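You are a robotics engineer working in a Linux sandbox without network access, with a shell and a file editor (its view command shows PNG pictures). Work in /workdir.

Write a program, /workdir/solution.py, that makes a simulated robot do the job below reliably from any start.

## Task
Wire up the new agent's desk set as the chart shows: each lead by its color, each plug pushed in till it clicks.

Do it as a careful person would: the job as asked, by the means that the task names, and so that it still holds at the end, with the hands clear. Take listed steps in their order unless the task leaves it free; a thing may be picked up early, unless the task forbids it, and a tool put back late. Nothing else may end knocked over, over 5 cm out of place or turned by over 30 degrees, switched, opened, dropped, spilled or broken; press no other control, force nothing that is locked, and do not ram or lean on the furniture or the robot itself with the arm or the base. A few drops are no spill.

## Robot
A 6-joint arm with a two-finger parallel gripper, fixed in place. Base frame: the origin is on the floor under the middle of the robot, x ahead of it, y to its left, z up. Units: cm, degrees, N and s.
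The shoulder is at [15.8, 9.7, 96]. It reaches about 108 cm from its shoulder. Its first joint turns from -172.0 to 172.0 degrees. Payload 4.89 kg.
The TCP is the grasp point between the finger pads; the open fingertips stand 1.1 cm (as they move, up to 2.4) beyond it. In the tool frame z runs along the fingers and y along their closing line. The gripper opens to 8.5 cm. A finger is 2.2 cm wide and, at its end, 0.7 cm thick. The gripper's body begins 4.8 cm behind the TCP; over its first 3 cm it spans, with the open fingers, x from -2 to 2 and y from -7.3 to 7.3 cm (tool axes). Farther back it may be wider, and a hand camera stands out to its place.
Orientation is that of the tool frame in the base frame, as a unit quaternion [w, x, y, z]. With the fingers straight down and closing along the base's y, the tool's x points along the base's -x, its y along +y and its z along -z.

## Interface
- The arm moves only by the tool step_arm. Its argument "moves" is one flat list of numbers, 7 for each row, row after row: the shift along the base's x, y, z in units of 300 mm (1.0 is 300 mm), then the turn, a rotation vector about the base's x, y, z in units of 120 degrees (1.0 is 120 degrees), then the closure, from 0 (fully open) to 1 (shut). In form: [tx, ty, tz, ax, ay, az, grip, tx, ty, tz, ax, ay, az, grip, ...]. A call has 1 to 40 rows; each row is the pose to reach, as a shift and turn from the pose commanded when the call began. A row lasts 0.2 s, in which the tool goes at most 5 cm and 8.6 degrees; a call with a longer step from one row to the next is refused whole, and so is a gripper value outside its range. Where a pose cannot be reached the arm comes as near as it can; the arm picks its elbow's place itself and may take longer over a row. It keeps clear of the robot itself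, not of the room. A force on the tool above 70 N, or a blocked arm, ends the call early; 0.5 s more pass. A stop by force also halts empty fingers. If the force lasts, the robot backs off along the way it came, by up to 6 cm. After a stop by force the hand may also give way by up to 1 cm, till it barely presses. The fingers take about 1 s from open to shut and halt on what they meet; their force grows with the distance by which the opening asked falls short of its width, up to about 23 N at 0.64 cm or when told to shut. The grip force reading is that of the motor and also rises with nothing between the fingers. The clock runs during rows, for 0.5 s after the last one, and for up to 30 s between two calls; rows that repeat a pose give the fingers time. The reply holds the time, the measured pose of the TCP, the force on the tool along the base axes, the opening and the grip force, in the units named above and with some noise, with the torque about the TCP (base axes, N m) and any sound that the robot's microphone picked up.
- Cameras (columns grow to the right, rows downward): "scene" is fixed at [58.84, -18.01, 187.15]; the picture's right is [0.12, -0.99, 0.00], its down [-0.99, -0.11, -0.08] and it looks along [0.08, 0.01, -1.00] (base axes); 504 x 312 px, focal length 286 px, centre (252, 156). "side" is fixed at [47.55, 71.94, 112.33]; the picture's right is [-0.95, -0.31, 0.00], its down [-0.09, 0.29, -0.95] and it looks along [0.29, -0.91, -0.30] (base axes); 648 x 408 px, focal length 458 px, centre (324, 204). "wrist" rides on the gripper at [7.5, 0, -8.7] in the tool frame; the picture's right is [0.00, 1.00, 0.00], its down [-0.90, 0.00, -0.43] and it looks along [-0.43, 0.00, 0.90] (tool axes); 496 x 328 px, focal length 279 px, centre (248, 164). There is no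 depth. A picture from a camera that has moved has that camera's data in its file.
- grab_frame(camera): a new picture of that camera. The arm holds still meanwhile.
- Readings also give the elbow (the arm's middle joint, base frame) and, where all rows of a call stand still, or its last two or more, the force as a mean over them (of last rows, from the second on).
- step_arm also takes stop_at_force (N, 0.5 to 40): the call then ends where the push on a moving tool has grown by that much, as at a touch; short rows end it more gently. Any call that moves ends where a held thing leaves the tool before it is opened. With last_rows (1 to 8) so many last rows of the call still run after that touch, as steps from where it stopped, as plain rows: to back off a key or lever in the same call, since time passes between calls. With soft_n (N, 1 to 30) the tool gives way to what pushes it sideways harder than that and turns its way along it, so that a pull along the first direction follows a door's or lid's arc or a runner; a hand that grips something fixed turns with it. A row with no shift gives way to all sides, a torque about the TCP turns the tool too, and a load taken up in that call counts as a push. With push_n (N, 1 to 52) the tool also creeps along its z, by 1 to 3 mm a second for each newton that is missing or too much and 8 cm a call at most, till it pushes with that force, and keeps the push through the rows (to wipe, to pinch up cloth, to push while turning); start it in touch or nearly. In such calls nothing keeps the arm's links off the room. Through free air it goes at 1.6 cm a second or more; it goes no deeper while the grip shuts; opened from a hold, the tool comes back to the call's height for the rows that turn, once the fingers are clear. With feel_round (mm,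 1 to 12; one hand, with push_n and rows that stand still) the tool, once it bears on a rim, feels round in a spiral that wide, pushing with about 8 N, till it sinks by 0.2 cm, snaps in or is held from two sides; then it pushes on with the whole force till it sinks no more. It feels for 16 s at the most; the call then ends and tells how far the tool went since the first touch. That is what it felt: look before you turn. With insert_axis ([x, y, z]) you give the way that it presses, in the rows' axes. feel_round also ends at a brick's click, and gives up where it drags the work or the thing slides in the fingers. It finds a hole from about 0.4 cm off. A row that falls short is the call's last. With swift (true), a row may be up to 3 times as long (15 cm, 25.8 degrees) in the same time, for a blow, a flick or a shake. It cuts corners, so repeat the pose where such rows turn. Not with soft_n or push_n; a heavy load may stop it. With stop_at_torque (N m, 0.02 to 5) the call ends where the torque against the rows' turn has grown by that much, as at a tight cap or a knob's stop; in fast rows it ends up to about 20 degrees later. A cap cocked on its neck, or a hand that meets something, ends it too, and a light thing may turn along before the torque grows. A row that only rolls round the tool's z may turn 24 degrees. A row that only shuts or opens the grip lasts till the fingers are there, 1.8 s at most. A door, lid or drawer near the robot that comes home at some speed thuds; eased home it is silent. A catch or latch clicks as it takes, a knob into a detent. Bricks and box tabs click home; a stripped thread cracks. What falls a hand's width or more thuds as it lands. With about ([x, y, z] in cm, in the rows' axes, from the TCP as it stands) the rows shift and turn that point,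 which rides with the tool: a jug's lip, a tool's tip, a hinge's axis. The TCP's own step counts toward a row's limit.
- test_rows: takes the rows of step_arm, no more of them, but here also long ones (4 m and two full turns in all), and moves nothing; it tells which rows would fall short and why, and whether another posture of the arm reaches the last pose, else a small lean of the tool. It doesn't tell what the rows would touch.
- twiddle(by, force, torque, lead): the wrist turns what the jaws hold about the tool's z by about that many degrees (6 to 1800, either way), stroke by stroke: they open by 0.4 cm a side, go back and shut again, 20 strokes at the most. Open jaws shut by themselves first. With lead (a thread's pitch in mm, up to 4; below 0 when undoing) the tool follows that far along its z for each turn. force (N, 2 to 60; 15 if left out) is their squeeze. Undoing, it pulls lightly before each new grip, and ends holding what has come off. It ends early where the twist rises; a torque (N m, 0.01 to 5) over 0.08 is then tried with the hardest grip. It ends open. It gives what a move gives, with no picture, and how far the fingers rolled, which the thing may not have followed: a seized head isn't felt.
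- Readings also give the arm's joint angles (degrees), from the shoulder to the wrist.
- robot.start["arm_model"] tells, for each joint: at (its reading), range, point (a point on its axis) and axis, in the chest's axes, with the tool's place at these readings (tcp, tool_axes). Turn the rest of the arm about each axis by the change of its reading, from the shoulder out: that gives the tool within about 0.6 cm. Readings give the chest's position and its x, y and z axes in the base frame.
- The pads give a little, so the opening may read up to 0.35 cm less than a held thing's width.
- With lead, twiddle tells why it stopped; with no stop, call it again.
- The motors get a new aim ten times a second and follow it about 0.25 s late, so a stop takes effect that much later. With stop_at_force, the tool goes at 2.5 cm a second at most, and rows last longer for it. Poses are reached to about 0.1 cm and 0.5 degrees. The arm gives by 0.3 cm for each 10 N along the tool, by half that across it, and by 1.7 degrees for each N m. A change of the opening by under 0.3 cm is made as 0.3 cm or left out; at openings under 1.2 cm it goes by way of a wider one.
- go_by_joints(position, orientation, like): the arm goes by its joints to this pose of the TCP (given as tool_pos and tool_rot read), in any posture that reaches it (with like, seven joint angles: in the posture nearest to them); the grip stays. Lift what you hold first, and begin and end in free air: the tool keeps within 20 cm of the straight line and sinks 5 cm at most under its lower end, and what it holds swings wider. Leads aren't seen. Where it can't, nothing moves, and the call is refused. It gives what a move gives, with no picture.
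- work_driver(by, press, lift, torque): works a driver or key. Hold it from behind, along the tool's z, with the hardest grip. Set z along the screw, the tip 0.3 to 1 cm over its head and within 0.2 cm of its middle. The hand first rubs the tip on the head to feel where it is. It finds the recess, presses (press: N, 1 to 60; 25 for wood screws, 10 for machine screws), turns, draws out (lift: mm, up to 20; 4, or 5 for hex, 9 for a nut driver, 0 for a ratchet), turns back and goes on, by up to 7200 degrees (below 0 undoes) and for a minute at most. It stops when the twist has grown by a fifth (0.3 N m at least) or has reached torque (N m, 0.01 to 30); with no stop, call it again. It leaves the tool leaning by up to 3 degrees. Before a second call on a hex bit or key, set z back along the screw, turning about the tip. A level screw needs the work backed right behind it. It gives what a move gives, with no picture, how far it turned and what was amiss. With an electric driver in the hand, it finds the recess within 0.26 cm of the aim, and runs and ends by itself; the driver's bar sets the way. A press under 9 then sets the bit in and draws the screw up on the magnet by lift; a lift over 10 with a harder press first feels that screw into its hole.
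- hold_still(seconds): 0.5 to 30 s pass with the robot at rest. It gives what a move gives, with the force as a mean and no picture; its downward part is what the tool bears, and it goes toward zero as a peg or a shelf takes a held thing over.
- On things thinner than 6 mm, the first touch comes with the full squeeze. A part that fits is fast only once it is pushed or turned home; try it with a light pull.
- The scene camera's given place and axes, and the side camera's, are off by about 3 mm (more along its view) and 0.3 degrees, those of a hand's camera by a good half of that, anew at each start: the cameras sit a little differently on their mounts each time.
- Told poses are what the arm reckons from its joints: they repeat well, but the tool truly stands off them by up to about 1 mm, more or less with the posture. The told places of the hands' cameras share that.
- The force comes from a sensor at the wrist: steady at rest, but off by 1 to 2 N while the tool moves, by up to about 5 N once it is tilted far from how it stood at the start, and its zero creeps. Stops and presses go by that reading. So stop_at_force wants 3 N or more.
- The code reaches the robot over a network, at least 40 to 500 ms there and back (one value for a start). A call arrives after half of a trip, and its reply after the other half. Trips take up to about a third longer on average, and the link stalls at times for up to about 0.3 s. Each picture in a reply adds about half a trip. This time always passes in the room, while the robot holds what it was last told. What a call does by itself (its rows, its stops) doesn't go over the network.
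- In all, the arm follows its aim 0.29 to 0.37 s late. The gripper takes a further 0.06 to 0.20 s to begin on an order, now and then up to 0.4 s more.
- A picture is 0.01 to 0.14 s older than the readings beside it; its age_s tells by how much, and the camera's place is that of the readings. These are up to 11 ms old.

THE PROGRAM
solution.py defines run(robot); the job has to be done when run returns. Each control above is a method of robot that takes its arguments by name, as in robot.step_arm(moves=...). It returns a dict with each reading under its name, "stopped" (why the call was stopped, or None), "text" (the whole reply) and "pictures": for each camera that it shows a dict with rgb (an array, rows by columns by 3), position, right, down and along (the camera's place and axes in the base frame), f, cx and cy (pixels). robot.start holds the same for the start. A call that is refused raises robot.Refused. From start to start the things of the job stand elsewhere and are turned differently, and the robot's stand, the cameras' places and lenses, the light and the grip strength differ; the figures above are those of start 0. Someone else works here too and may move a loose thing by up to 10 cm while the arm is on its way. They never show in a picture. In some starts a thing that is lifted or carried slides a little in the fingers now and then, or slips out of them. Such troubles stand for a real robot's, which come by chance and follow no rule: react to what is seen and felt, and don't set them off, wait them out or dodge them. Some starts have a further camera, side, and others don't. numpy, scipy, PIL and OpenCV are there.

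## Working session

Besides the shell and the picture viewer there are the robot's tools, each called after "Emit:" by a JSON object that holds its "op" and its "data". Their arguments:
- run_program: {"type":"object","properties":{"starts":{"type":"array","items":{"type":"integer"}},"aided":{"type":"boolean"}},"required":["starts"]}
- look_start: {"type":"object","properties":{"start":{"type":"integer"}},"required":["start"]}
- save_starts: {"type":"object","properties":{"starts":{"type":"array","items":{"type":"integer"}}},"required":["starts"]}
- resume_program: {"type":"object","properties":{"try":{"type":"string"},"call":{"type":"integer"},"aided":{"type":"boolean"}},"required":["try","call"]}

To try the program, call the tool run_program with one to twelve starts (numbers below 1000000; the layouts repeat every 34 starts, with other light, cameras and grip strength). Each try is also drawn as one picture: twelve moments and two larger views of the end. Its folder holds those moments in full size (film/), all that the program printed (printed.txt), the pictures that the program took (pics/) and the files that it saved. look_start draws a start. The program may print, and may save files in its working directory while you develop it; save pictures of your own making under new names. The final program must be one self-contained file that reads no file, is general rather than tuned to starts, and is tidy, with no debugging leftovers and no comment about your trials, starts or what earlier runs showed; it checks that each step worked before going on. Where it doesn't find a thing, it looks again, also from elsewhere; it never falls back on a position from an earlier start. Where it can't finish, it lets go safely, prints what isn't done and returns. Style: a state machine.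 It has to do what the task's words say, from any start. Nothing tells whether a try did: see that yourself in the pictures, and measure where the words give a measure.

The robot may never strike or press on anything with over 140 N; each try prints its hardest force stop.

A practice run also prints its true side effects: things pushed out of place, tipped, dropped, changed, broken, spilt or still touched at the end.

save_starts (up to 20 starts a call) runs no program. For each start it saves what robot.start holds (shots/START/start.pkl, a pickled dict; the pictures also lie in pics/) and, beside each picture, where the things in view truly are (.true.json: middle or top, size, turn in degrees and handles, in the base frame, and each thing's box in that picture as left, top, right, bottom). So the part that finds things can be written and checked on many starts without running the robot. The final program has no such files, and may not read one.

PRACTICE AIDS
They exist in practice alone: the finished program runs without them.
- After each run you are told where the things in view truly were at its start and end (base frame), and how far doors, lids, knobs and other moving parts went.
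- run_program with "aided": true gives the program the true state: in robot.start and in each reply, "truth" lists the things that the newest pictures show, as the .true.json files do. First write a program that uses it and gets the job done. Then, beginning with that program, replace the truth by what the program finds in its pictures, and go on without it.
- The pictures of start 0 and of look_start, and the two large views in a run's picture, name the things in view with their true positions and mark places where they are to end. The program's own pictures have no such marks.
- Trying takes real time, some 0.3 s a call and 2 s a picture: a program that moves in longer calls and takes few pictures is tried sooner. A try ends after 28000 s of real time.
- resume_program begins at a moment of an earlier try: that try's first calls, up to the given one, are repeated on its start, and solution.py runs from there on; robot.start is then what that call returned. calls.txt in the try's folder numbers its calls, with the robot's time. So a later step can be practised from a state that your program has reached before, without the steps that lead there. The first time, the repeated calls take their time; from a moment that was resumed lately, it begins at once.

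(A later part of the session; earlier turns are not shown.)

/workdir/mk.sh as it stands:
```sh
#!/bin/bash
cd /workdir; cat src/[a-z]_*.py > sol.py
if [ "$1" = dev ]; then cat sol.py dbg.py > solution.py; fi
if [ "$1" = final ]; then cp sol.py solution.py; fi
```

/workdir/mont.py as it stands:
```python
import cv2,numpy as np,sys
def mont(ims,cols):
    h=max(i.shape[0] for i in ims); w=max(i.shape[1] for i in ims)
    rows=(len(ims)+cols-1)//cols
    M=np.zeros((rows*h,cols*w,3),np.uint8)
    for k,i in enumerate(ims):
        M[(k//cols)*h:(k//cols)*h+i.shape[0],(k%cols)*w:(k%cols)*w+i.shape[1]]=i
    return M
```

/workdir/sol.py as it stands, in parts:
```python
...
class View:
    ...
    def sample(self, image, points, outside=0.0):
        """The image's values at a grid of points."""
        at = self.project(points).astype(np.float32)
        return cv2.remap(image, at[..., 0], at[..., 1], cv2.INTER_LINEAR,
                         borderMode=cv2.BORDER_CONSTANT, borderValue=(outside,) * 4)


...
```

```bash
cd /workdir && python ir.py 016; for s in 123 132; do echo == $s; grep -v '^ *$' runs/016_start$s/printed.txt | grep -B9 -A9 "not surely" | grep -v "survey \[" | cut -c1-140 | head -75; done
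```

```text
120 t=758 plugged 12  long surveys 0 | #29 gre(-21.4 39.6 89 f0.93) CORD | #44 t414 REGRIP after press_home | #57 pur(-19.6 -30.0 -29 f0.93) CORD
123 t=1139 plugged 12  long surveys 0 | #43 ora(-21.8 -17.4 91 f0.87) CORD | #56 yel(-19.0 18.7 82 f0.86) CORD | #58 yel(-17.9 17.1 46 f0.87) CORD | #60 yel(-15.2 11.7 33 f0.91) c12.2 | #69 t866 REGRIP after press_home | #78 rim x2 | #78 t1048 REGRIP after press_home | #78 t1068 REGRIP after press_home | #85 t1104 REGRIP after check_ports
125 t=681 plugged 12  long surveys 0 | #11 ora(-9.3 -20.5 -7 f0.92) c1.5 | #26 pur(-18.8 -25.4 -62 f0.90) CORD
126 t=699 plugged 12  long surveys 7 | 
127 t=868 plugged 12  long surveys 0 | #36 rim x1 | #48 rim x1 | #48 rim x4 | #57 blu(-18.9 2.1 -19 f0.92) CORD
128 t=674 plugged 12  long surveys 0 | #29 gre(-20.0 41.0 85 f0.92) CORD | #47 rear y=-36.6 0.30 0.00 fit 0.93 | #48 rim x1 | #51 ora(-19.1 -17.6 83 f0.86) c5.2
129 t=755 plugged 12  long surveys 0 | #30 gre(-19.6 43.2 86 f0.92) c4.8 | #63 yel(-18.8 15.4 90 f0.78) c4.9
130 t=662 plugged 12  long surveys 0 | #43 yel(-18.4 11.3 75 f0.85) c5.3
131 t=893 plugged 12  long surveys 5 | #52 gre(-20.9 37.7 84 f0.93) CORD | #72 pur(-19.1 -26.4 -26 f0.90) CORD | #75 blu(-16.2 0.4 -14 f0.89) CORD | #75 stop (-22.48 1.92 3.30) F (5.90 -1.20 0.70) w 0.24 7.0 the force on the tool cha | #82 pur(-20.2 -29.6 -85 f0.92) CORD | #88 blu(-18.1 1.0 -12 f0.93) CORD | #96 t845 REGRIP after check_ports | #102 t870 REGRIP after check_ports
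132 t=878 plugged 12  long surveys 0 | #37 pur(-19.5 -26.9 -24 f0.92) CORD | #46 pur(-20.2 -30.2 -83 f0.90) CORD | #83 t820 REGRIP after check_ports | #86 t841 REGRIP after check_ports | #89 t863 REGRIP after check_ports
133 t=829 plugged 12  long surveys 3 | #15 rim x2 | #32 pur(-20.1 -32.0 7 f0.83) CORD | #79 blu(-17.7 0.8 -9 f0.82) CORD
154 t=802 plugged 12  long surveys 0 | #53 pur(-19.6 -30.0 -29 f0.93) CORD
== 123
      call (-4.30 20.89 5.59) F (-0.00 0.20 -0.50) w 1.12 8.0  
      call (-4.27 20.94 5.52) F (-0.30 -0.40 -1.30) w 1.08 8.0  
      call (-3.05 20.95 5.58) F (-4.57 -1.43 0.73) w 1.08 13.0  
850 #69 find_hole [0.0s] 
      call (-2.93 20.96 5.55) F (-0.60 -0.60 0.00) w 1.08 14.73055989253875 stopped in row 6: the force on the tool changed by as much as wa
      call (-2.92 20.96 5.56) F (0.36 -0.37 -0.89) w 1.08 None  
      call (-2.90 20.96 5.57) F (-0.40 -0.80 1.60) w 1.08 24.659983613492777 stopped in row 8: the force on the tool changed by as much as w
      call (-2.91 20.97 5.56) F (-3.07 -1.13 1.19) w 1.08 None  
858 #69 press_home [0.0s] 
The plug in the phone AMP port is not surely home; pressing it again.
      call (-2.91 20.98 5.56) F (0.50 -0.56 0.28) w 3.08 None  
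      call (-3.05 20.96 5.04) F (0.80 -0.80 -0.50) w 3.08 5.0  
      call (-3.04 20.97 5.02) F (0.68 -0.73 -0.52) w 1.12 None  
      fingers 0.0 at z 2.40 -> z 2.38 w 1.12 F (0.68 -0.73 -0.52)
866 #69 regrip [0.0s] 
      call (-2.81 20.99 5.04) F (0.30 -0.10 -0.70) w 1.08 18.879962009517623 stopped in row 8: the force on the tool changed by as much as w
      call (-2.82 21.00 5.02) F (0.57 -0.44 -0.87) w 1.08 None  
      call (-2.52 20.97 5.05) F (3.60 -0.80 -0.90) w 1.08 23.76980456330749 stopped in row 8: the force on the tool changed by as much as wa
      call (-2.52 20.97 5.05) F (3.37 -0.85 -0.86) w 1.08 None  
--
      call (-4.19 34.16 5.67) F (-0.10 -0.20 -1.10) w 1.08 8.0  
      call (-4.21 34.15 5.80) F (0.40 -0.70 -1.10) w 1.08 8.0  
      call (-3.20 34.19 5.75) F (-6.50 1.03 -1.00) w 1.08 13.0  
1032 #78 find_hole [0.0s] 
      call (-2.92 34.21 5.76) F (-1.20 0.30 -1.20) w 1.08 12.099061672318449 stopped in row 5: the force on the tool changed by as much as w
      call (-2.93 34.21 5.74) F (-0.11 0.06 -2.52) w 1.08 None  
      call (-2.90 34.21 5.77) F (-2.80 1.30 -2.00) w 1.08 23.489587415030286 stopped in row 8: the force on the tool changed by as much as w
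      call (-2.92 34.20 5.75) F (-2.15 1.08 -2.90) w 1.08 None  
1040 #78 press_home [0.0s] 
The plug in the headset amp REC port is not surely home; pressing it again.
      call (-2.93 34.20 5.75) F (1.47 -0.11 -0.27) w 3.08 None  
      call (-2.95 34.20 5.11) F (0.50 0.10 -0.50) w 3.08 5.0  
      call (-2.96 34.20 5.12) F (0.85 -0.49 -0.32) w 1.12 None  
      fingers 0.0 at z 2.47 -> z 2.48 w 1.12 F (0.85 -0.49 -0.32)
1048 #78 regrip [0.0s] 
      call (-2.75 34.20 5.17) F (0.30 -0.20 -0.30) w 1.12 19.350320302995726 stopped in row 9: the force on the tool changed by as much as w
      call (-2.75 34.20 5.17) F (0.90 -0.31 -0.23) w 1.08 None  
      call (-2.73 34.20 5.19) F (-0.20 -0.30 1.60) w 1.08 24.400222560326768 stopped in row 8: the force on the tool changed by as much as w
      call (-2.74 34.20 5.19) F (0.45 -0.42 2.18) w 1.08 None  
      call (-2.69 34.21 5.18) F (-0.70 -0.20 2.00) w 1.08 29.950282353788243 stopped in row 9: the force on the tool changed by as much as w
      call (-2.69 34.21 5.18) F (0.22 -0.41 2.07) w 1.08 None  
1061 #78 press_home [0.0s] 
The plug in the headset amp REC port is not surely home; pressing it again.
      call (-2.61 34.23 5.17) F (0.44 -0.26 -0.05) w 3.08 None  
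      call (-2.73 34.16 5.01) F (0.70 0.40 -0.70) w 3.08 5.0  
      call (-2.74 34.18 5.01) F (0.40 0.72 -0.42) w 1.12 None  
      fingers 0.0 at z 2.37 -> z 2.37 w 1.12 F (0.40 0.72 -0.42)
1068 #78 regrip [0.0s] 
      call (-2.23 34.20 5.04) F (-6.70 -0.85 0.06) w 1.08 18.69982629258142  snap
      call (-2.23 34.20 5.03) F (-4.20 -0.20 -0.30) w 1.08 None  
1072 #78 press_home [0.0s] 
1076 #78 release [0.0s] 
      rear y=34.2 0.00 0.04 fit 0.94
      rear y=28.8 0.08 0.04 fit 0.96
      rear y=21.0 0.00 0.00 fit 0.96
      rear y=15.0 0.12 0.04 fit 0.96
      rear y=9.0 0.00 0.04 fit 0.93
      rear y=0.0 0.12 0.04 fit 0.97
      rear y=-8.5 0.04 0.12 fit 0.94
1095 #85 check_ports [1.1s] 
The plug in the computer LAN port is not surely home; pressing it again.
      call (-3.01 -8.45 8.89) F (-0.11 -0.04 -0.24) w 3.48 None  
      call (-2.49 -8.55 4.96) F (0.30 0.50 0.00) w 3.48 5.0  
      call (-2.49 -8.52 4.96) F (0.20 0.85 -0.19) w 1.52 None  
      fingers 0.0 at z 2.32 -> z 2.32 w 1.52 F (0.20 0.85 -0.19)
1104 #85 regrip [0.0s] 
      call (-2.45 -8.52 4.98) F (-12.33 1.37 1.59) w 1.52 18.89980997388295  
      call (-2.45 -8.55 5.01) F (-20.04 3.36 2.42) w 1.52 11.369524044777835  
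      call (-2.46 -8.54 4.99) F (-7.90 1.00 0.40) w 1.52 None  
1110 #85 press_home [0.0s] 
== 132
      rear y=28.8 0.08 -0.08 fit 0.96
      rear y=34.2 0.04 -0.08 fit 0.94
      rear y=42.0 0.00 -0.08 fit 0.96
      rear y=21.0 0.08 -0.04 fit 0.95
      rear y=15.0 0.12 -0.04 fit 0.96
      rear y=9.0 -0.04 -0.04 fit 0.93
      rear y=0.0 0.12 -0.08 fit 0.97
      rear y=-8.5 0.08 -0.12 fit 0.94
812 #83 check_ports [1.4s] 
The plug in the computer LAN port is not surely home; pressing it again.
      call (-3.04 -8.43 8.91) F (-0.37 0.58 -0.50) w 3.51 None  
      call (-2.49 -8.56 4.93) F (0.10 0.80 -0.30) w 3.51 5.0  
      call (-2.50 -8.60 4.94) F (-0.61 -1.13 -0.20) w 1.52 None  
      fingers 0.0 at z 2.29 -> z 2.30 w 1.52 F (-0.61 -1.13 -0.20)
820 #83 regrip [0.0s] 
      call (-2.48 -8.61 4.96) F (-13.89 0.13 1.29) w 1.52 18.290857098055106  
      call (-2.46 -8.61 4.97) F (-19.77 -0.80 1.77) w 1.48 10.010294456265344  
      call (-2.48 -8.61 4.95) F (-6.60 -1.40 -0.40) w 1.48 None  
825 #83 press_home [0.0s] 
829 #83 release [0.0s] 
      rear y=-8.5 0.08 -0.08 fit 0.94
      rear y=-14.5 0.04 -0.08 fit 0.96
      rear y=-20.5 0.04 -0.12 fit 0.95
834 #86 check_ports [0.5s] 
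The plug in the computer USB 2 port is not surely home; pressing it again.
      call (-2.98 -20.47 9.10) F (-0.20 0.85 -0.50) w 3.72 None  
      call (-2.58 -20.51 5.10) F (-0.30 0.30 -0.10) w 3.72 5.0  
      call (-2.51 -20.60 5.14) F (-0.08 -1.83 -0.31) w 1.73 None  
      fingers 0.0 at z 2.46 -> z 2.50 w 1.73 F (-0.08 -1.83 -0.31)
841 #86 regrip [0.0s] 
      call (-2.48 -20.61 5.16) F (-12.23 0.71 1.59) w 1.73 19.220945817561066  
      call (-2.44 -20.63 5.14) F (-22.12 2.13 2.65) w 1.67 12.069814672698495  
      call (-2.46 -20.62 5.11) F (-8.50 -1.00 0.70) w 1.67 None  
846 #86 press_home [0.0s] 
850 #86 release [0.0s] 
      rear y=-20.5 0.08 -0.08 fit 0.95
      rear y=-28.3 0.12 -0.08 fit 0.96
      rear y=-36.7 0.08 -0.12 fit 0.97
856 #89 check_ports [0.5s] 
The plug in the reader USB port is not surely home; pressing it again.
      call (-3.00 -36.64 9.15) F (-0.36 0.66 -0.56) w 3.69 None  
      call (-2.44 -36.69 5.05) F (-0.30 0.70 -0.30) w 3.69 5.0  
      call (-2.49 -36.79 5.06) F (-0.58 -1.34 -0.13) w 1.73 None  
      fingers 0.0 at z 2.41 -> z 2.42 w 1.73 F (-0.58 -1.34 -0.13)
863 #89 regrip [0.0s] 
      call (-2.47 -36.79 5.08) F (-10.35 -0.56 0.54) w 1.73 18.720905901818703  
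      call (-2.45 -36.81 5.09) F (-20.00 1.63 3.50) w 1.67 13.95056050140143  
      call (-2.46 -36.81 5.08) F (-11.00 -0.20 2.10) w 1.67 None  
869 #89 press_home [0.0s] 
```

```bash
cd /workdir && ./mk.sh final && python -c "import solution" && cmp sol.py solution.py && wc -l solution.py && grep -n "print(" solution.py | cut -c1-150 && tail -5 solution.py && cp solution.py final_016.py && python - <<'E'
import random
random.seed(7)
ls=random.sample(range(34),24)
print([l+34*random.randrange(30,20000) for l in ls], ls)
E
```

```text
1401 solution.py
973:                print(f"The robot refused a call: {refusal}")
1096:        print("The desk set was not found.")
1106:        print("The chart could not be read.")
1120:        print("The ports could not be made out.")
1242:        print(f"The grip on the {self.plug.colour} lead did not hold; trying anew.")
1326:        print(f"The plug in the {self.port.name} port is not surely home; pressing it again.")
1363:        print(f"The {self.plug.colour} lead has slipped out of the fingers; looking for it.")
1394:                print(f"Not done: the {port.name} port has no plug in it.")
1396:            print("All twelve plugs have clicked home.")
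        return None


def run(robot):
    Wiring(robot).run()
[630992, 138933, 249755, 650555, 69939, 643962, 653404, 442969, 56239, 247327, 52922, 621209, 149378, 323652, 467998, 161732, 603411, 132253, 637081, 344723, 625211, 202376, 115834, 648958] [20, 9, 25, 33, 1, 2, 26, 17, 3, 11, 18, 29, 16, 6, 22, 28, 13, 27, 23, 31, 19, 8, 30, 0]
```

Emit:
{"op": "run_program", "data": {"starts": [630992,138933,249755,650555,69939,643962,653404,442969,56239,247327,52922,621209]}}

```text
start 630992: the program ran to its end; ended at 734 s after 470 calls; force stops 0; side effects: none; picture: runs/017_start630992/film.png
truly, at the start (base frame, cm): red lead middle [52.9, -17.2, 74.3]; red plug middle [63.6, -12.7, 74.5], turned -82.0 degrees; red plug middle [64.4, -18.6, 74.5], turned -82.0 degrees; green lead middle [54.6, 13.8, 74.3]; green plug middle [65.7, 10.5, 74.5], turned -121.0 degrees; green plug middle [62.6, 5.4, 74.5], turned -121.0 degrees; blue lead middle [44.9, -40.3, 74.3]; blue plug middle [55.4, -35.6, 74.6], turned -81.0 degrees; blue plug middle [56.4, -41.6, 74.6], turned -81.0 degrees; yellow lead middle [56.0, -31.7, 74.3]; yellow plug middle [66.7, -28.1, 74.6], turned -82.0 degrees; yellow plug middle [67.5, -34.1, 74.6], turned -82.0 degrees; purple lead middle [43.7, -56.5, 74.3]; purple plug middle [54.8, -53.9, 74.5], turned -92.0 degrees; purple plug middle [54.5, -59.9, 74.5], turned -92.0 degrees; orange lead middle [55.9, -56.5, 74.4]
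truly, at the end (base frame, cm): red lead middle [59.3, 2.7, 75.8]; red plug middle [70.3, 6.5, 77.3], turned -90.0 degrees; red plug middle [70.3, -1.3, 77.3], turned -90.0 degrees; green lead middle [59.3, -10.7, 75.8]; green plug middle [70.3, -6.7, 77.3], turned -90.0 degrees; green plug middle [70.4, -14.5, 77.3], turned -90.0 degrees; blue lead middle [59.7, -27.9, 75.8]; blue plug middle [70.3, -20.5, 77.3], turned -90.0 degrees; blue plug middle [70.3, -35.5, 77.3], turned -90.0 degrees; yellow lead middle [60.0, -34.9, 75.7]; yellow plug middle [70.3, -26.5, 77.3], turned -90.0 degrees; yellow plug middle [70.3, -44.0, 77.3], turned -90.0 degrees; purple lead middle [59.6, -56.9, 75.7]; purple plug middle [70.1, -50.0, 77.3], turned -90.0 degrees; purple plug middle [70.1, -63.8, 77.3], turned -90.0 degrees; orange lead middle [60.9, -61.2, 75.7]
All twelve plugs have clicked home.

start 138933: the program ran to its end; ended at 815 s after 449 calls; force stops 0; side effects: none; picture: runs/017_start138933/film.png
truly, at the start (base frame, cm): red lead middle [57.2, -11.1, 74.3]; red plug middle [67.3, -5.3, 74.5], turned -75.0 degrees; red plug middle [68.9, -11.0, 74.5], turned -75.0 degrees; green lead middle [53.5, 5.5, 74.3]; green plug middle [64.8, 8.2, 74.5], turned -91.0 degrees; green plug middle [64.6, 2.2, 74.5], turned -91.0 degrees; blue lead middle [57.8, -41.1, 74.3]; blue plug middle [65.9, -32.9, 74.6], turned -60.0 degrees; blue plug middle [69.0, -38.0, 74.6], turned -60.0 degrees; yellow lead middle [55.7, -23.1, 74.3]; yellow plug middle [67.1, -21.4, 74.6], turned -97.0 degrees; yellow plug middle [66.4, -27.4, 74.6], turned -97.0 degrees; purple lead middle [59.4, -70.9, 74.3]; purple plug middle [68.9, -64.7, 74.5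], turned -73.0 degrees; purple plug middle [70.7, -70.5, 74.5], turned -73.0 degrees; orange lead middle [56.7, -54.3, 74.3]
truly, at the end (base frame, cm): red lead middle [64.3, 7.6, 75.8]; red plug middle [75.4, 11.5, 77.3], turned -90.0 degrees; red plug middle [75.4, 3.7, 77.3], turned -90.0 degrees; green lead middle [64.3, -6.1, 75.8]; green plug middle [75.3, -1.7, 77.3], turned -90.0 degrees; green plug middle [75.3, -9.5, 77.3], turned -90.0 degrees; blue lead middle [64.7, -23.0, 75.7]; blue plug middle [75.3, -15.5, 77.3], turned -90.0 degrees; blue plug middle [75.3, -30.6, 77.3], turned -90.0 degrees; yellow lead middle [65.0, -30.3, 75.8]; yellow plug middle [75.3, -21.5, 77.3], turned -90.0 degrees; yellow plug middle [75.3, -39.0, 77.3], turned -90.0 degrees; purple lead middle [64.6, -52.0, 75.7]; purple plug middle [75.1, -45.1, 77.3], turned -90.0 degrees; purple plug middle [75.1, -58.8, 77.3], turned -90.0 degrees; orange lead middle [64.8, -59.3, 75.9]
All twelve plugs have clicked home.

start 249755: the program ran to its end; ended at 735 s after 416 calls; force stops 0; side effects: none; picture: runs/017_start249755/film.png
truly, at the start (base frame, cm): red lead middle [58.6, -13.9, 74.3]; red plug middle [68.4, -8.1, 74.5], turned -74.0 degrees; red plug middle [70.4, -13.7, 74.5], turned -81.0 degrees; green lead middle [48.3, -3.8, 74.3]; green plug middle [59.1, 0.3, 74.5], turned -84.0 degrees; green plug middle [59.8, -5.6, 74.5], turned -84.0 degrees; blue lead middle [47.9, -31.8, 74.3]; blue plug middle [58.6, -27.5, 74.6], turned -80.0 degrees; blue plug middle [59.3, -33.2, 74.6], turned -84.0 degrees; yellow lead middle [54.3, -24.6, 74.3]; yellow plug middle [64.2, -21.1, 74.6], turned -87.0 degrees; yellow plug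 middle [66.5, -26.9, 74.6], turned -97.0 degrees; purple lead middle [51.8, -65.2, 74.3]; purple plug middle [63.1, -64.3, 74.5], turned -101.0 degrees; purple plug middle [62.0, -70.2, 74.5], turned -101.0 degrees; orange lead middle [57.4, -39.8, 74.3]
truly, at the end (base frame, cm): red lead middle [64.3, 2.6, 75.8]; red plug middle [75.4, 6.5, 77.3], turned -90.0 degrees; red plug middle [75.3, -1.3, 77.3], turned -90.0 degrees; green lead middle [64.5, -11.7, 75.7]; green plug middle [75.3, -6.7, 77.3], turned -90.0 degrees; green plug middle [75.3, -14.5, 77.3], turned -90.0 degrees; blue lead middle [64.8, -27.4, 75.7]; blue plug middle [75.3, -20.5, 77.3], turned -90.0 degrees; blue plug middle [75.3, -35.5, 77.3], turned -90.0 degrees; yellow lead middle [64.9, -35.1, 75.6]; yellow plug middle [75.3, -26.5, 77.3], turned -90.0 degrees; yellow plug middle [75.3, -44.0, 77.2], turned -90.0 degrees; purple lead middle [64.6, -56.9, 75.8]; purple plug middle [75.1, -50.0, 77.3], turned -90.0 degrees; purple plug middle [75.1, -63.9, 77.3], turned -90.0 degrees; orange lead middle [64.8, -64.2, 75.7]
All twelve plugs have clicked home.

start 650555: the program ran to its end; ended at 655 s after 410 calls; force stops 0; side effects: none; picture: runs/017_start650555/film.png
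truly, at the start (base frame, cm): red lead middle [66.9, -3.7, 74.3]; red plug middle [77.7, 0.7, 74.5], turned -83.0 degrees; red plug middle [78.4, -5.3, 74.5], turned -83.0 degrees; green lead middle [58.9, 13.3, 74.3]; green plug middle [69.7, 17.6, 74.5], turned -83.0 degrees; green plug middle [70.4, 11.6, 74.5], turned -83.0 degrees; blue lead middle [64.8, -26.7, 74.3]; blue plug middle [76.4, -26.4, 74.6], turned -104.0 degrees; blue plug middle [74.9, -32.3, 74.6], turned -104.0 degrees; yellow lead middle [67.1, -14.9, 74.3]; yellow plug middle [78.4, -12.5, 74.6], turned -93.0 degrees; yellow plug middle [78.1, -18.4, 74.6], turned -93.0 degrees; purple lead middle [60.8, -61.4, 74.3]; purple plug middle [69.0, -53.5, 74.5], turned -61.0 degrees; purple plug middle [71.9, -58.8, 74.5], turned -61.0 degrees; orange lead middle [53.8, -31.2, 74.3]
truly, at the end (base frame, cm): red lead middle [69.3, 17.7, 75.8]; red plug middle [80.3, 21.5, 77.3], turned -90.0 degrees; red plug middle [80.3, 13.7, 77.3], turned -90.0 degrees; green lead middle [69.3, 3.9, 75.8]; green plug middle [80.3, 8.3, 77.3], turned -90.0 degrees; green plug middle [80.3, 0.5, 77.3], turned -90.0 degrees; blue lead middle [69.7, -13.0, 75.7]; blue plug middle [80.3, -5.5, 77.3], turned -90.0 degrees; blue plug middle [80.3, -20.5, 77.3], turned -90.0 degrees; yellow lead middle [69.9, -20.4, 75.9]; yellow plug middle [80.2, -11.5, 77.4], turned -90.0 degrees; yellow plug middle [80.3, -29.0, 77.3], turned -90.0 degrees; purple lead middle [69.6, -41.9, 75.7]; purple plug middle [80.1, -35.0, 77.3], turned -90.0 degrees; purple plug middle [80.1, -48.8, 77.3], turned -90.0 degrees; orange lead middle [69.8, -49.1, 75.9]
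All twelve plugs have clicked home.

start 69939: the program ran to its end; ended at 926 s after 543 calls; force stops 0; side effects: none; picture: runs/017_start69939/film.png
truly, at the start (base frame, cm): red lead middle [61.9, -6.4, 74.4]; red plug middle [73.1, -3.5, 74.6], turned -88.0 degrees; red plug middle [73.1, -9.4, 74.5], turned -91.0 degrees; green lead middle [62.0, -0.6, 74.4]; green plug middle [71.5, 6.1, 74.5], turned -70.0 degrees; green plug middle [73.6, 0.5, 74.5], turned -71.0 degrees; blue lead middle [49.0, -32.4, 74.4]; blue plug middle [58.4, -25.5, 74.6], turned -70.0 degrees; blue plug middle [60.5, -31.3, 74.8], turned -69.0 degrees; yellow lead middle [55.4, -22.3, 74.3]; yellow plug middle [63.4, -14.2, 74.6], turned -57.0 degrees; yellow plug middle [66.6, -19.2, 74.6], turned -57.0 degrees; purple lead middle [48.2, -62.0, 74.3]; purple plug middle [55.6, -53.4, 74.5], turned -56.0 degrees; purple plug middle [59.0, -58.4, 74.5], turned -56.0 degrees; orange lead middle [55.9, -34.3, 74.3]
truly, at the end (base frame, cm): red lead middle [65.5, 9.3, 75.6]; red plug middle [75.3, 16.5, 77.3], turned -90.0 degrees; red plug middle [75.3, 8.7, 77.3], turned -90.0 degrees; green lead middle [65.4, 0.7, 75.9]; green plug middle [75.3, 3.3, 77.3], turned 90.0 degrees; green plug middle [75.3, -4.5, 77.3], turned 90.0 degrees; blue lead middle [64.7, -18.1, 75.7]; blue plug middle [75.3, -10.5, 77.3], turned -90.0 degrees; blue plug middle [75.3, -25.5, 77.3], turned -90.0 degrees; yellow lead middle [65.0, -25.1, 75.7]; yellow plug middle [75.3, -16.5, 77.3], turned -90.0 degrees; yellow plug middle [75.3, -34.0, 77.3], turned -90.0 degrees; purple lead middle [64.6, -46.9, 75.7]; purple plug middle [75.1, -40.0, 77.3], turned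 -90.0 degrees; purple plug middle [75.1, -53.8, 77.3], turned -90.0 degrees; orange lead middle [64.8, -54.1, 75.9]
The grip on the red lead did not hold; trying anew.
The grip on the red lead did not hold; trying anew.
The plug in the headset amp PHONE port is not surely home; pressing it again.
The plug in the phone NET port is not surely home; pressing it again.
All twelve plugs have clicked home.

start 643962: the program ran to its end; ended at 1146 s after 640 calls; force stops 0; side effects: none; picture: runs/017_start643962/film.png
truly, at the start (base frame, cm): red lead middle [62.1, 2.8, 74.3]; red plug middle [73.7, 3.1, 74.5], turned -104.0 degrees; red plug middle [72.3, -2.8, 74.5], turned -104.0 degrees; green lead middle [63.2, 22.9, 74.3]; green plug middle [74.4, 20.0, 74.5], turned -119.0 degrees; green plug middle [71.5, 14.7, 74.5], turned -119.0 degrees; blue lead middle [54.9, -29.1, 74.3]; blue plug middle [65.1, -23.6, 74.7], turned -77.0 degrees; blue plug middle [66.5, -29.5, 74.6], turned -77.0 degrees; yellow lead middle [65.6, -23.9, 74.3]; yellow plug middle [72.9, -14.9, 74.6], turned -54.0 degrees; yellow plug middle [76.4, -19.8, 74.6], turned -54.0 degrees; purple lead middle [55.4, -58.6, 74.3]; purple plug middle [63.3, -50.5, 74.5], turned -60.0 degrees; purple plug middle [66.3, -55.7, 74.5], turned -60.0 degrees; orange lead middle [60.4, -37.0, 74.3]
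truly, at the end (base frame, cm): red lead middle [69.3, 13.2, 75.8]; red plug middle [80.4, 16.5, 77.3], turned -90.0 degrees; red plug middle [80.4, 8.7, 77.3], turned -90.0 degrees; green lead middle [69.3, -0.4, 75.7]; green plug middle [80.4, 3.3, 77.3], turned -90.0 degrees; green plug middle [80.3, -4.5, 77.3], turned -90.0 degrees; blue lead middle [69.8, -17.6, 75.8]; blue plug middle [80.3, -10.6, 77.3], turned -90.0 degrees; blue plug middle [80.3, -25.6, 77.3], turned -90.0 degrees; yellow lead middle [70.0, -25.3, 75.7]; yellow plug middle [80.3, -16.5, 77.3], turned -90.0 degrees; yellow plug middle [80.3, -34.1, 77.3], turned -90.0 degrees; purple lead middle [69.7, -47.0, 75.7]; purple plug middle [80.1, -40.1, 77.3], turned -90.0 degrees; purple plug middle [80.1, -53.9, 77.2], turned -90.0 degrees; orange lead middle [69.8, -54.2, 75.7]
The grip on the purple lead did not hold; trying anew.
The grip on the purple lead did not hold; trying anew.
The plug in the light USB port is not surely home; pressing it again.
The plug in the light USB port is not surely home; pressing it again.
The plug in the computer LAN port is not surely home; pressing it again.
The plug in the phone PC port is not surely home; pressing it again.
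All twelve plugs have clicked home.

start 653404: the program ran to its end; ended at 652 s after 418 calls; force stops 0; side effects: none; picture: runs/017_start653404/film.png
truly, at the start (base frame, cm): red lead middle [63.7, -6.8, 74.3]; red plug middle [73.5, -0.6, 74.5], turned -73.0 degrees; red plug middle [75.3, -6.3, 74.5], turned -73.0 degrees; green lead middle [60.0, 7.5, 74.3]; green plug middle [71.2, 10.5, 74.5], turned -90.0 degrees; green plug middle [71.1, 4.5, 74.5], turned -90.0 degrees; blue lead middle [66.0, -31.6, 74.3]; blue plug middle [77.3, -34.2, 74.6], turned -118.0 degrees; blue plug middle [74.5, -39.5, 74.6], turned -118.0 degrees; yellow lead middle [60.1, -19.0, 74.3]; yellow plug middle [71.3, -16.2, 74.6], turned -91.0 degrees; yellow plug middle [71.2, -22.2, 74.6], turned -91.0 degrees; purple lead middle [64.5, -62.4, 74.3]; purple plug middle [74.6, -58.9, 74.5], turned -89.0 degrees; purple plug middle [76.2, -64.7, 74.5], turned -93.0 degrees; orange lead middle [56.5, -51.4, 74.3]
truly, at the end (base frame, cm): red lead middle [69.3, 7.5, 75.8]; red plug middle [80.3, 11.5, 77.3], turned -90.0 degrees; red plug middle [80.3, 3.7, 77.3], turned -90.0 degrees; green lead middle [69.5, -5.9, 75.8]; green plug middle [80.3, -1.7, 77.3], turned -90.0 degrees; green plug middle [80.3, -9.5, 77.3], turned -90.0 degrees; blue lead middle [69.7, -22.9, 75.7]; blue plug middle [80.3, -15.5, 77.3], turned -90.0 degrees; blue plug middle [80.3, -30.5, 77.3], turned -90.0 degrees; yellow lead middle [69.9, -30.3, 75.8]; yellow plug middle [80.3, -21.5, 77.3], turned -90.0 degrees; yellow plug middle [80.3, -39.0, 77.3], turned -90.0 degrees; purple lead middle [69.6, -51.8, 75.8]; purple plug middle [80.1, -45.0, 77.3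], turned -90.0 degrees; purple plug middle [80.1, -58.8, 77.3], turned -90.0 degrees; orange lead middle [69.8, -59.1, 75.8]
All twelve plugs have clicked home.

start 442969: the program ran to its end; ended at 665 s after 406 calls; force stops 0; side effects: none; picture: runs/017_start442969/film.png
truly, at the start (base frame, cm): red lead middle [51.2, -14.1, 74.3]; red plug middle [61.3, -8.4, 74.5], turned -76.0 degrees; red plug middle [62.8, -14.2, 74.5], turned -76.0 degrees; green lead middle [61.5, 2.2, 74.3]; green plug middle [72.9, 4.5, 74.5], turned -93.0 degrees; green plug middle [72.5, -1.5, 74.5], turned -93.0 degrees; blue lead middle [56.2, -31.6, 74.3]; blue plug middle [67.6, -29.3, 74.6], turned -93.0 degrees; blue plug middle [67.2, -35.3, 74.6], turned -93.0 degrees; yellow lead middle [61.5, -19.7, 74.3]; yellow plug middle [72.1, -15.1, 74.6], turned -82.0 degrees; yellow plug middle [73.0, -21.0, 74.6], turned -82.0 degrees; purple lead middle [56.5, -69.7, 74.3]; purple plug middle [63.5, -60.7, 74.5], turned -53.0 degrees; purple plug middle [67.1, -65.5, 74.5], turned -53.0 degrees; orange lead middle [56.7, -45.7, 74.3]
truly, at the end (base frame, cm): red lead middle [64.3, 7.7, 75.8]; red plug middle [75.3, 11.5, 77.3], turned -90.0 degrees; red plug middle [75.3, 3.7, 77.3], turned -90.0 degrees; green lead middle [64.3, -5.5, 75.8]; green plug middle [75.3, -1.7, 77.3], turned -90.0 degrees; green plug middle [75.3, -9.5, 77.3], turned -90.0 degrees; blue lead middle [64.7, -22.9, 75.8]; blue plug middle [75.3, -15.5, 77.3], turned -90.0 degrees; blue plug middle [75.3, -30.5, 77.3], turned -90.0 degrees; yellow lead middle [65.0, -30.3, 75.7]; yellow plug middle [75.3, -21.5, 77.3], turned -90.0 degrees; yellow plug middle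 [75.3, -39.0, 77.3], turned -90.0 degrees; purple lead middle [64.6, -51.8, 75.8]; purple plug middle [75.1, -45.0, 77.3], turned -90.0 degrees; purple plug middle [75.1, -58.8, 77.3], turned -90.0 degrees; orange lead middle [64.8, -59.1, 75.8]
All twelve plugs have clicked home.

start 56239: the program ran to its end; ended at 836 s after 509 calls; force stops 0; side effects: none; picture: runs/017_start56239/film.png
truly, at the start (base frame, cm): red lead middle [59.3, -19.0, 74.3]; red plug middle [70.3, -15.2, 74.5], turned -86.0 degrees; red plug middle [70.7, -21.2, 74.5], turned -86.0 degrees; green lead middle [61.6, 1.0, 74.3]; green plug middle [72.2, 5.5, 74.5], turned -82.0 degrees; green plug middle [73.1, -0.4, 74.5], turned -82.0 degrees; blue lead middle [57.0, -44.5, 74.3]; blue plug middle [66.9, -38.5, 74.6], turned -74.0 degrees; blue plug middle [68.6, -44.2, 74.6], turned -74.0 degrees; yellow lead middle [62.1, -30.4, 74.3]; yellow plug middle [73.5, -28.2, 74.6], turned -94.0 degrees; yellow plug middle [73.0, -34.2, 74.6], turned -94.0 degrees; purple lead middle [52.9, -69.7, 74.3]; purple plug middle [60.9, -61.7, 74.5], turned -61.0 degrees; purple plug middle [63.9, -66.9, 74.5], turned -61.0 degrees; orange lead middle [58.1, -53.7, 74.3]
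truly, at the end (base frame, cm): red lead middle [69.3, 2.6, 75.8]; red plug middle [80.3, 6.5, 77.3], turned -90.0 degrees; red plug middle [80.3, -1.3, 77.3], turned -90.0 degrees; green lead middle [69.4, -11.1, 75.8]; green plug middle [80.3, -6.7, 77.3], turned -90.0 degrees; green plug middle [80.3, -14.5, 77.3], turned -90.0 degrees; blue lead middle [69.7, -27.9, 75.7]; blue plug middle [80.3, -20.5, 77.3], turned -90.0 degrees; blue plug middle [80.3, -35.5, 77.2], turned -90.0 degrees; yellow lead middle [70.0, -35.3, 75.7]; yellow plug middle [80.3, -26.5, 77.3], turned -90.0 degrees; yellow plug middle [80.3, -44.0, 77.3], turned -90.0 degrees; purple lead middle [69.6, -56.8, 75.8]; purple plug middle [80.1, -50.0, 77.3], turned -90.0 degrees; purple plug middle [80.1, -63.8, 77.3], turned -90.0 degrees; orange lead middle [69.8, -64.1, 75.8]
The plug in the reader USB port is not surely home; pressing it again.
The orange lead has slipped out of the fingers; looking for it.
All twelve plugs have clicked home.

start 247327: the program ran to its end; ended at 809 s after 502 calls; force stops 0; side effects: none; picture: runs/017_start247327/film.png
truly, at the start (base frame, cm): red lead middle [60.7, -6.7, 74.3]; red plug middle [71.9, -3.9, 74.5], turned -91.0 degrees; red plug middle [71.8, -9.9, 74.5], turned -91.0 degrees; green lead middle [63.9, 11.0, 74.3]; green plug middle [75.5, 10.6, 74.5], turned -107.0 degrees; green plug middle [73.8, 4.8, 74.5], turned -107.0 degrees; blue lead middle [54.9, -30.7, 74.4]; blue plug middle [63.8, -23.2, 74.7], turned -65.0 degrees; blue plug middle [66.3, -28.7, 74.6], turned -65.0 degrees; yellow lead middle [61.1, -23.0, 74.3]; yellow plug middle [69.4, -14.9, 74.6], turned -61.0 degrees; yellow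 plug middle [72.3, -20.2, 74.6], turned -61.0 degrees; purple lead middle [51.9, -52.4, 74.2]; purple plug middle [63.0, -50.3, 74.5], turned -95.0 degrees; purple plug middle [62.5, -56.3, 74.5], turned -95.0 degrees; orange lead middle [64.1, -39.0, 74.3]
truly, at the end (base frame, cm): red lead middle [69.3, 12.5, 75.8]; red plug middle [80.3, 16.5, 77.3], turned -90.0 degrees; red plug middle [80.4, 8.7, 77.3], turned -90.0 degrees; green lead middle [69.4, -1.3, 75.8]; green plug middle [80.3, 3.3, 77.3], turned -90.0 degrees; green plug middle [80.3, -4.5, 77.3], turned -90.0 degrees; blue lead middle [69.7, -18.0, 75.8]; blue plug middle [80.3, -10.5, 77.3], turned -90.0 degrees; blue plug middle [80.3, -25.5, 77.3], turned -90.0 degrees; yellow lead middle [70.0, -25.3, 75.7]; yellow plug middle [80.3, -16.5, 77.3], turned -89.0 degrees; yellow plug middle [80.3, -34.0, 77.3], turned -90.0 degrees; purple lead middle [69.6, -46.8, 75.8]; purple plug middle [80.1, -40.0, 77.3], turned -90.0 degrees; purple plug middle [80.1, -53.8, 77.3], turned -90.0 degrees; orange lead middle [69.8, -54.1, 75.7]
All twelve plugs have clicked home.

start 52922: the program ran to its end; ended at 882 s after 441 calls; force stops 0; side effects: none; picture: runs/017_start52922/film.png
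truly, at the start (base frame, cm): red lead middle [62.3, 7.8, 74.3]; red plug middle [73.3, 11.4, 74.5], turned -87.0 degrees; red plug middle [73.6, 5.4, 74.5], turned -87.0 degrees; green lead middle [59.8, 19.8, 74.3]; green plug middle [68.4, 27.6, 74.5], turned -63.0 degrees; green plug middle [71.2, 22.3, 74.5], turned -63.0 degrees; blue lead middle [56.9, -19.9, 74.4]; blue plug middle [67.7, -15.8, 74.6], turned -84.0 degrees; blue plug middle [68.3, -21.7, 74.7], turned -85.0 degrees; yellow lead middle [67.1, -23.4, 74.3]; yellow plug middle [75.7, -15.6, 74.6], turned -63.0 degrees; yellow plug middle [78.4, -21.0, 74.6], turned -63.0 degrees; purple lead middle [53.8, -37.6, 74.3]; purple plug middle [64.8, -40.2, 74.5], turned -119.0 degrees; purple plug middle [61.9, -45.5, 74.5], turned -119.0 degrees; orange lead middle [66.1, -38.2, 74.3]
truly, at the end (base frame, cm): red lead middle [69.3, 22.6, 75.8]; red plug middle [80.3, 26.5, 77.3], turned -90.0 degrees; red plug middle [80.3, 18.7, 77.3], turned -90.0 degrees; green lead middle [69.4, 8.8, 75.7]; green plug middle [80.3, 13.3, 77.3], turned -90.0 degrees; green plug middle [80.3, 5.5, 77.3], turned -90.0 degrees; blue lead middle [69.7, -8.0, 75.6]; blue plug middle [80.3, -0.5, 77.3], turned -90.0 degrees; blue plug middle [80.3, -15.5, 77.3], turned -90.0 degrees; yellow lead middle [69.9, -15.2, 75.8]; yellow plug middle [80.3, -6.5, 77.3], turned -90.0 degrees; yellow plug middle [80.3, -24.0, 77.3], turned -90.0 degrees; purple lead middle [69.8, -36.6, 75.7]; purple plug middle [80.1, -30.0, 77.3], turned -90.0 degrees; purple plug middle [80.1, -43.8, 77.3], turned -90.0 degrees; orange lead middle [69.8, -44.1, 75.8]
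The plug in the outlet DATA port is not surely home; pressing it again.
All twelve plugs have clicked home.

start 621209: the program ran to its end; ended at 846 s after 488 calls; force stops 0; side effects: none; picture: runs/017_start621209/film.png
truly, at the start (base frame, cm): red lead middle [56.7, -6.2, 74.3]; red plug middle [65.5, 1.2, 74.5], turned -65.0 degrees; red plug middle [68.1, -4.2, 74.5], turned -65.0 degrees; green lead middle [55.7, 14.0, 74.3]; green plug middle [67.2, 12.2, 74.5], turned -114.0 degrees; green plug middle [64.8, 6.7, 74.5], turned -114.0 degrees; blue lead middle [44.2, -24.7, 74.3]; blue plug middle [55.0, -20.4, 74.6], turned -82.0 degrees; blue plug middle [55.7, -27.1, 74.6], turned -87.0 degrees; yellow lead middle [57.1, -18.5, 74.3]; yellow plug middle [66.2, -11.3, 74.6], turned -67.0 degrees; yellow plug middle [68.5, -16.8, 74.6], turned -66.0 degrees; purple lead middle [52.4, -44.4, 74.3]; purple plug middle [63.6, -46.3, 74.5], turned -115.0 degrees; purple plug middle [61.1, -51.7, 74.5], turned -115.0 degrees; orange lead middle [55.4, -36.3, 74.3]
truly, at the end (base frame, cm): red lead middle [59.3, 17.5, 75.8]; red plug middle [70.3, 21.5, 77.3], turned -90.0 degrees; red plug middle [70.3, 13.7, 77.3], turned -90.0 degrees; green lead middle [59.6, 2.9, 75.7]; green plug middle [70.4, 8.3, 77.3], turned -90.0 degrees; green plug middle [70.4, 0.5, 77.3], turned -90.0 degrees; blue lead middle [59.7, -12.9, 75.8]; blue plug middle [70.3, -5.5, 77.3], turned -90.0 degrees; blue plug middle [70.3, -20.5, 77.3], turned -90.0 degrees; yellow lead middle [60.0, -20.1, 75.7]; yellow plug middle [70.3, -11.5, 77.3], turned -90.0 degrees; yellow plug middle [70.3, -29.0, 77.3], turned -90.0 degrees; purple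 lead middle [59.6, -41.8, 75.8]; purple plug middle [70.1, -35.0, 77.3], turned -90.0 degrees; purple plug middle [70.1, -48.8, 77.3], turned -90.0 degrees; orange lead middle [59.8, -49.1, 75.7]
The plug in the computer LAN port is not surely home; pressing it again.
The plug in the phone PC port is not surely home; pressing it again.
All twelve plugs have clicked home.
```

View /workdir/runs/017_start69939/film.png

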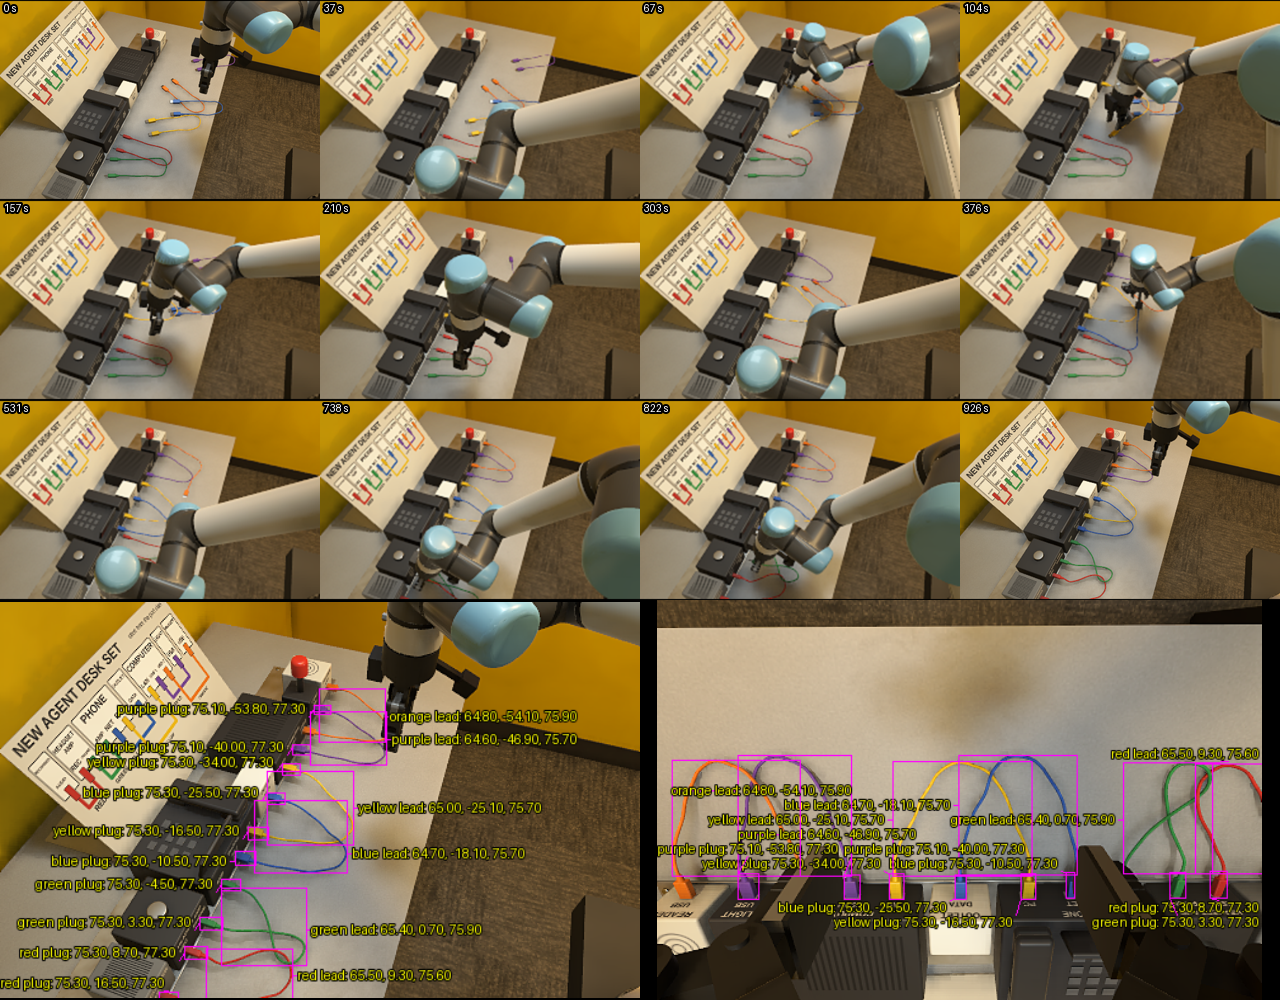

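```bash
cd /workdir && ls runs/017_start69939/pics | head -4; ls runs/017_start69939/pics | wc -l; head -8 runs/017_start69939/calls.txt | cut -c1-220; cat raw.sh; cat pm.py; ls runs/017_start69939/film
```

```text
000_scene.json
000_scene.png
000_side.json
000_side.png
228
1 2.0 s step_arm
2 2.2 s grab_frame
3 7.0 s step_arm
4 7.2 s grab_frame
5 7.7 s test_rows
6 11.2 s step_arm
7 11.4 s grab_frame
8 11.7 s test_rows
#!/bin/bash
# raw.sh RUN pic : the log from the inspect before this picture's carry to the next survey
awk -v k="#$2" '{buf[NR]=$0} $2==k && !s {s=NR} s && NR>s && $3=="survey" {e=NR; exit} END{a=s; while(a>1 && buf[a] !~ / inspect /) a--; if(!e) e=NR; for(i=a;i<e;i++) print buf[i]}' runs/$1/printed.txt | grep -v " None  *$\| 8.0  *$" | sed 's/\[[0-9.]*s\] //; s/^ *//; s/stopped in row [0-9]*: the force on the tool changed.*aske/STOP/; s/\([0-9]\.[0-9][0-9]\)[0-9]*/\1/g; s/headset amp //; s/computer //; s/cord=False//' | grep -v "^[0-9]* #[0-9]* \(grasp\|find_hole\|press_home\|release\)" | cut -c1-140
"""pm.py RUN start:n start:n ... central crops of wrist pictures"""
import sys,pickle,cv2,numpy as np,functools
from mont import mont
load=functools.cache(lambda s:pickle.load(open(f'runs/{sys.argv[1]}_start{s}/log.pkl','rb'))); ims=[]
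for a in sys.argv[2:]:
    s,k=a.split(':'); l=load(s)[int(k)-1]; im=l['pic']['rgb'][::-1,::-1,::-1]; im=(255*(im/255)**.8).astype(np.uint8)
    if l['tag'] in('carry','check_ports'): im=cv2.resize(im[50:215,166:330],(280,280),interpolation=cv2.INTER_CUBIC)
    elif l['tag']=='inspect': im=im[48:,108:388].copy()
    else: im=np.vstack([cv2.resize(im,(280,185),interpolation=cv2.INTER_AREA),np.zeros((95,280,3),np.uint8)])
    cv2.putText(im,'%s#%s %s'%(s,k,l['tag'][:5]),(3,274),0,.5,(255,255,255),1); ims.append(im)
cv2.imwrite('v/a.png',mont(ims,min(5,len(ims))))
00_0s.png
01_37s.png
02_67s.png
03_104s.png
04_157s.png
05_210s.png
06_303s.png
07_376s.png
08_531s.png
09_738s.png
10_822s.png
11_926s.png
```

```bash
cd /workdir && cat > pw.py <<'E'
"""pw.py RUN_start from to : wrist pictures of a final-build run"""
import sys,glob,cv2,numpy as np
from mont import mont
fs=sorted(glob.glob(f'runs/{sys.argv[1]}/pics/*_wrist.png'))
ids=[int(a) for a in sys.argv[2:]]
ims=[]
for k in ids:
    im=cv2.imread(fs[k])[::-1,::-1]; im=(255*(im/255)**.8).astype(np.uint8); im=cv2.resize(im,(330,218),interpolation=cv2.INTER_AREA)
    cv2.putText(im,str(k),(3,212),0,.6,(255,255,255),2); ims.append(im)
cv2.imwrite('v/a.png',mont(ims,min(4,len(ims)))); print(len(fs))
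E
grep grab_frame runs/017_start69939/calls.txt | awk '{printf "%d:%s(%d) ", NR,$1,$2}'; python pw.py 017_start69939 $(seq 68 87)
```

```text
1:2(2) 2:4(7) 3:7(11) 4:10(13) 5:13(16) 6:16(19) 7:19(21) 8:34(26) 9:37(30) 10:40(34) 11:43(37) 12:46(40) 13:49(44) 14:58(67) 15:67(83) 16:70(87) 17:73(92) 18:76(95) 19:79(99) 20:82(103) 21:91(123) 22:100(138) 23:103(142) 24:106(147) 25:109(153) 26:112(157) 27:115(162) 28:124(187) 29:133(202) 30:136(206) 31:139(210) 32:142(213) 33:145(216) 34:148(222) 35:157(242) 36:166(258) 37:169(261) 38:172(265) 39:175(268) 40:178(271) 41:188(291) 42:191(295) 43:194(300) 44:197(303) 45:200(306) 46:203(310) 47:212(336) 48:221(352) 49:224(356) 50:227(361) 51:230(366) 52:233(370) 53:236(376) 54:245(397) 55:255(414) 56:258(418) 57:261(423) 58:264(426) 59:267(430) 60:277(453) 61:280(456) 62:283(461) 63:286(464) 64:289(468) 65:292(472) 66:301(501) 67:310(516) 68:313(520) 69:316(526) 70:319(531) 71:322(535) 72:325(540) 73:334(563) 74:344(581) 75:347(586) 76:350(589) 77:353(593) 78:356(597) 79:359(601) 80:368(626) 81:378(644) 82:381(648) 83:391(660) 84:394(664) 85:403(675) 86:406(679) 87:421(710) 88:424(715) 89:433(738) 90:442(753) 91:445(756) 92:454(777) 93:463(793) 94:466(797) 95:475(816) 96:483(832) 97:486(835) 98:495(853) 99:510(880) 100:512(882) 101:514(884) 102:516(887) 103:518(889) 104:528(907) 105:530(909) 106:532(911) 107:534(913) 108:536(915) 109:538(917) 110:540(919) 111:542(921) 112
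```

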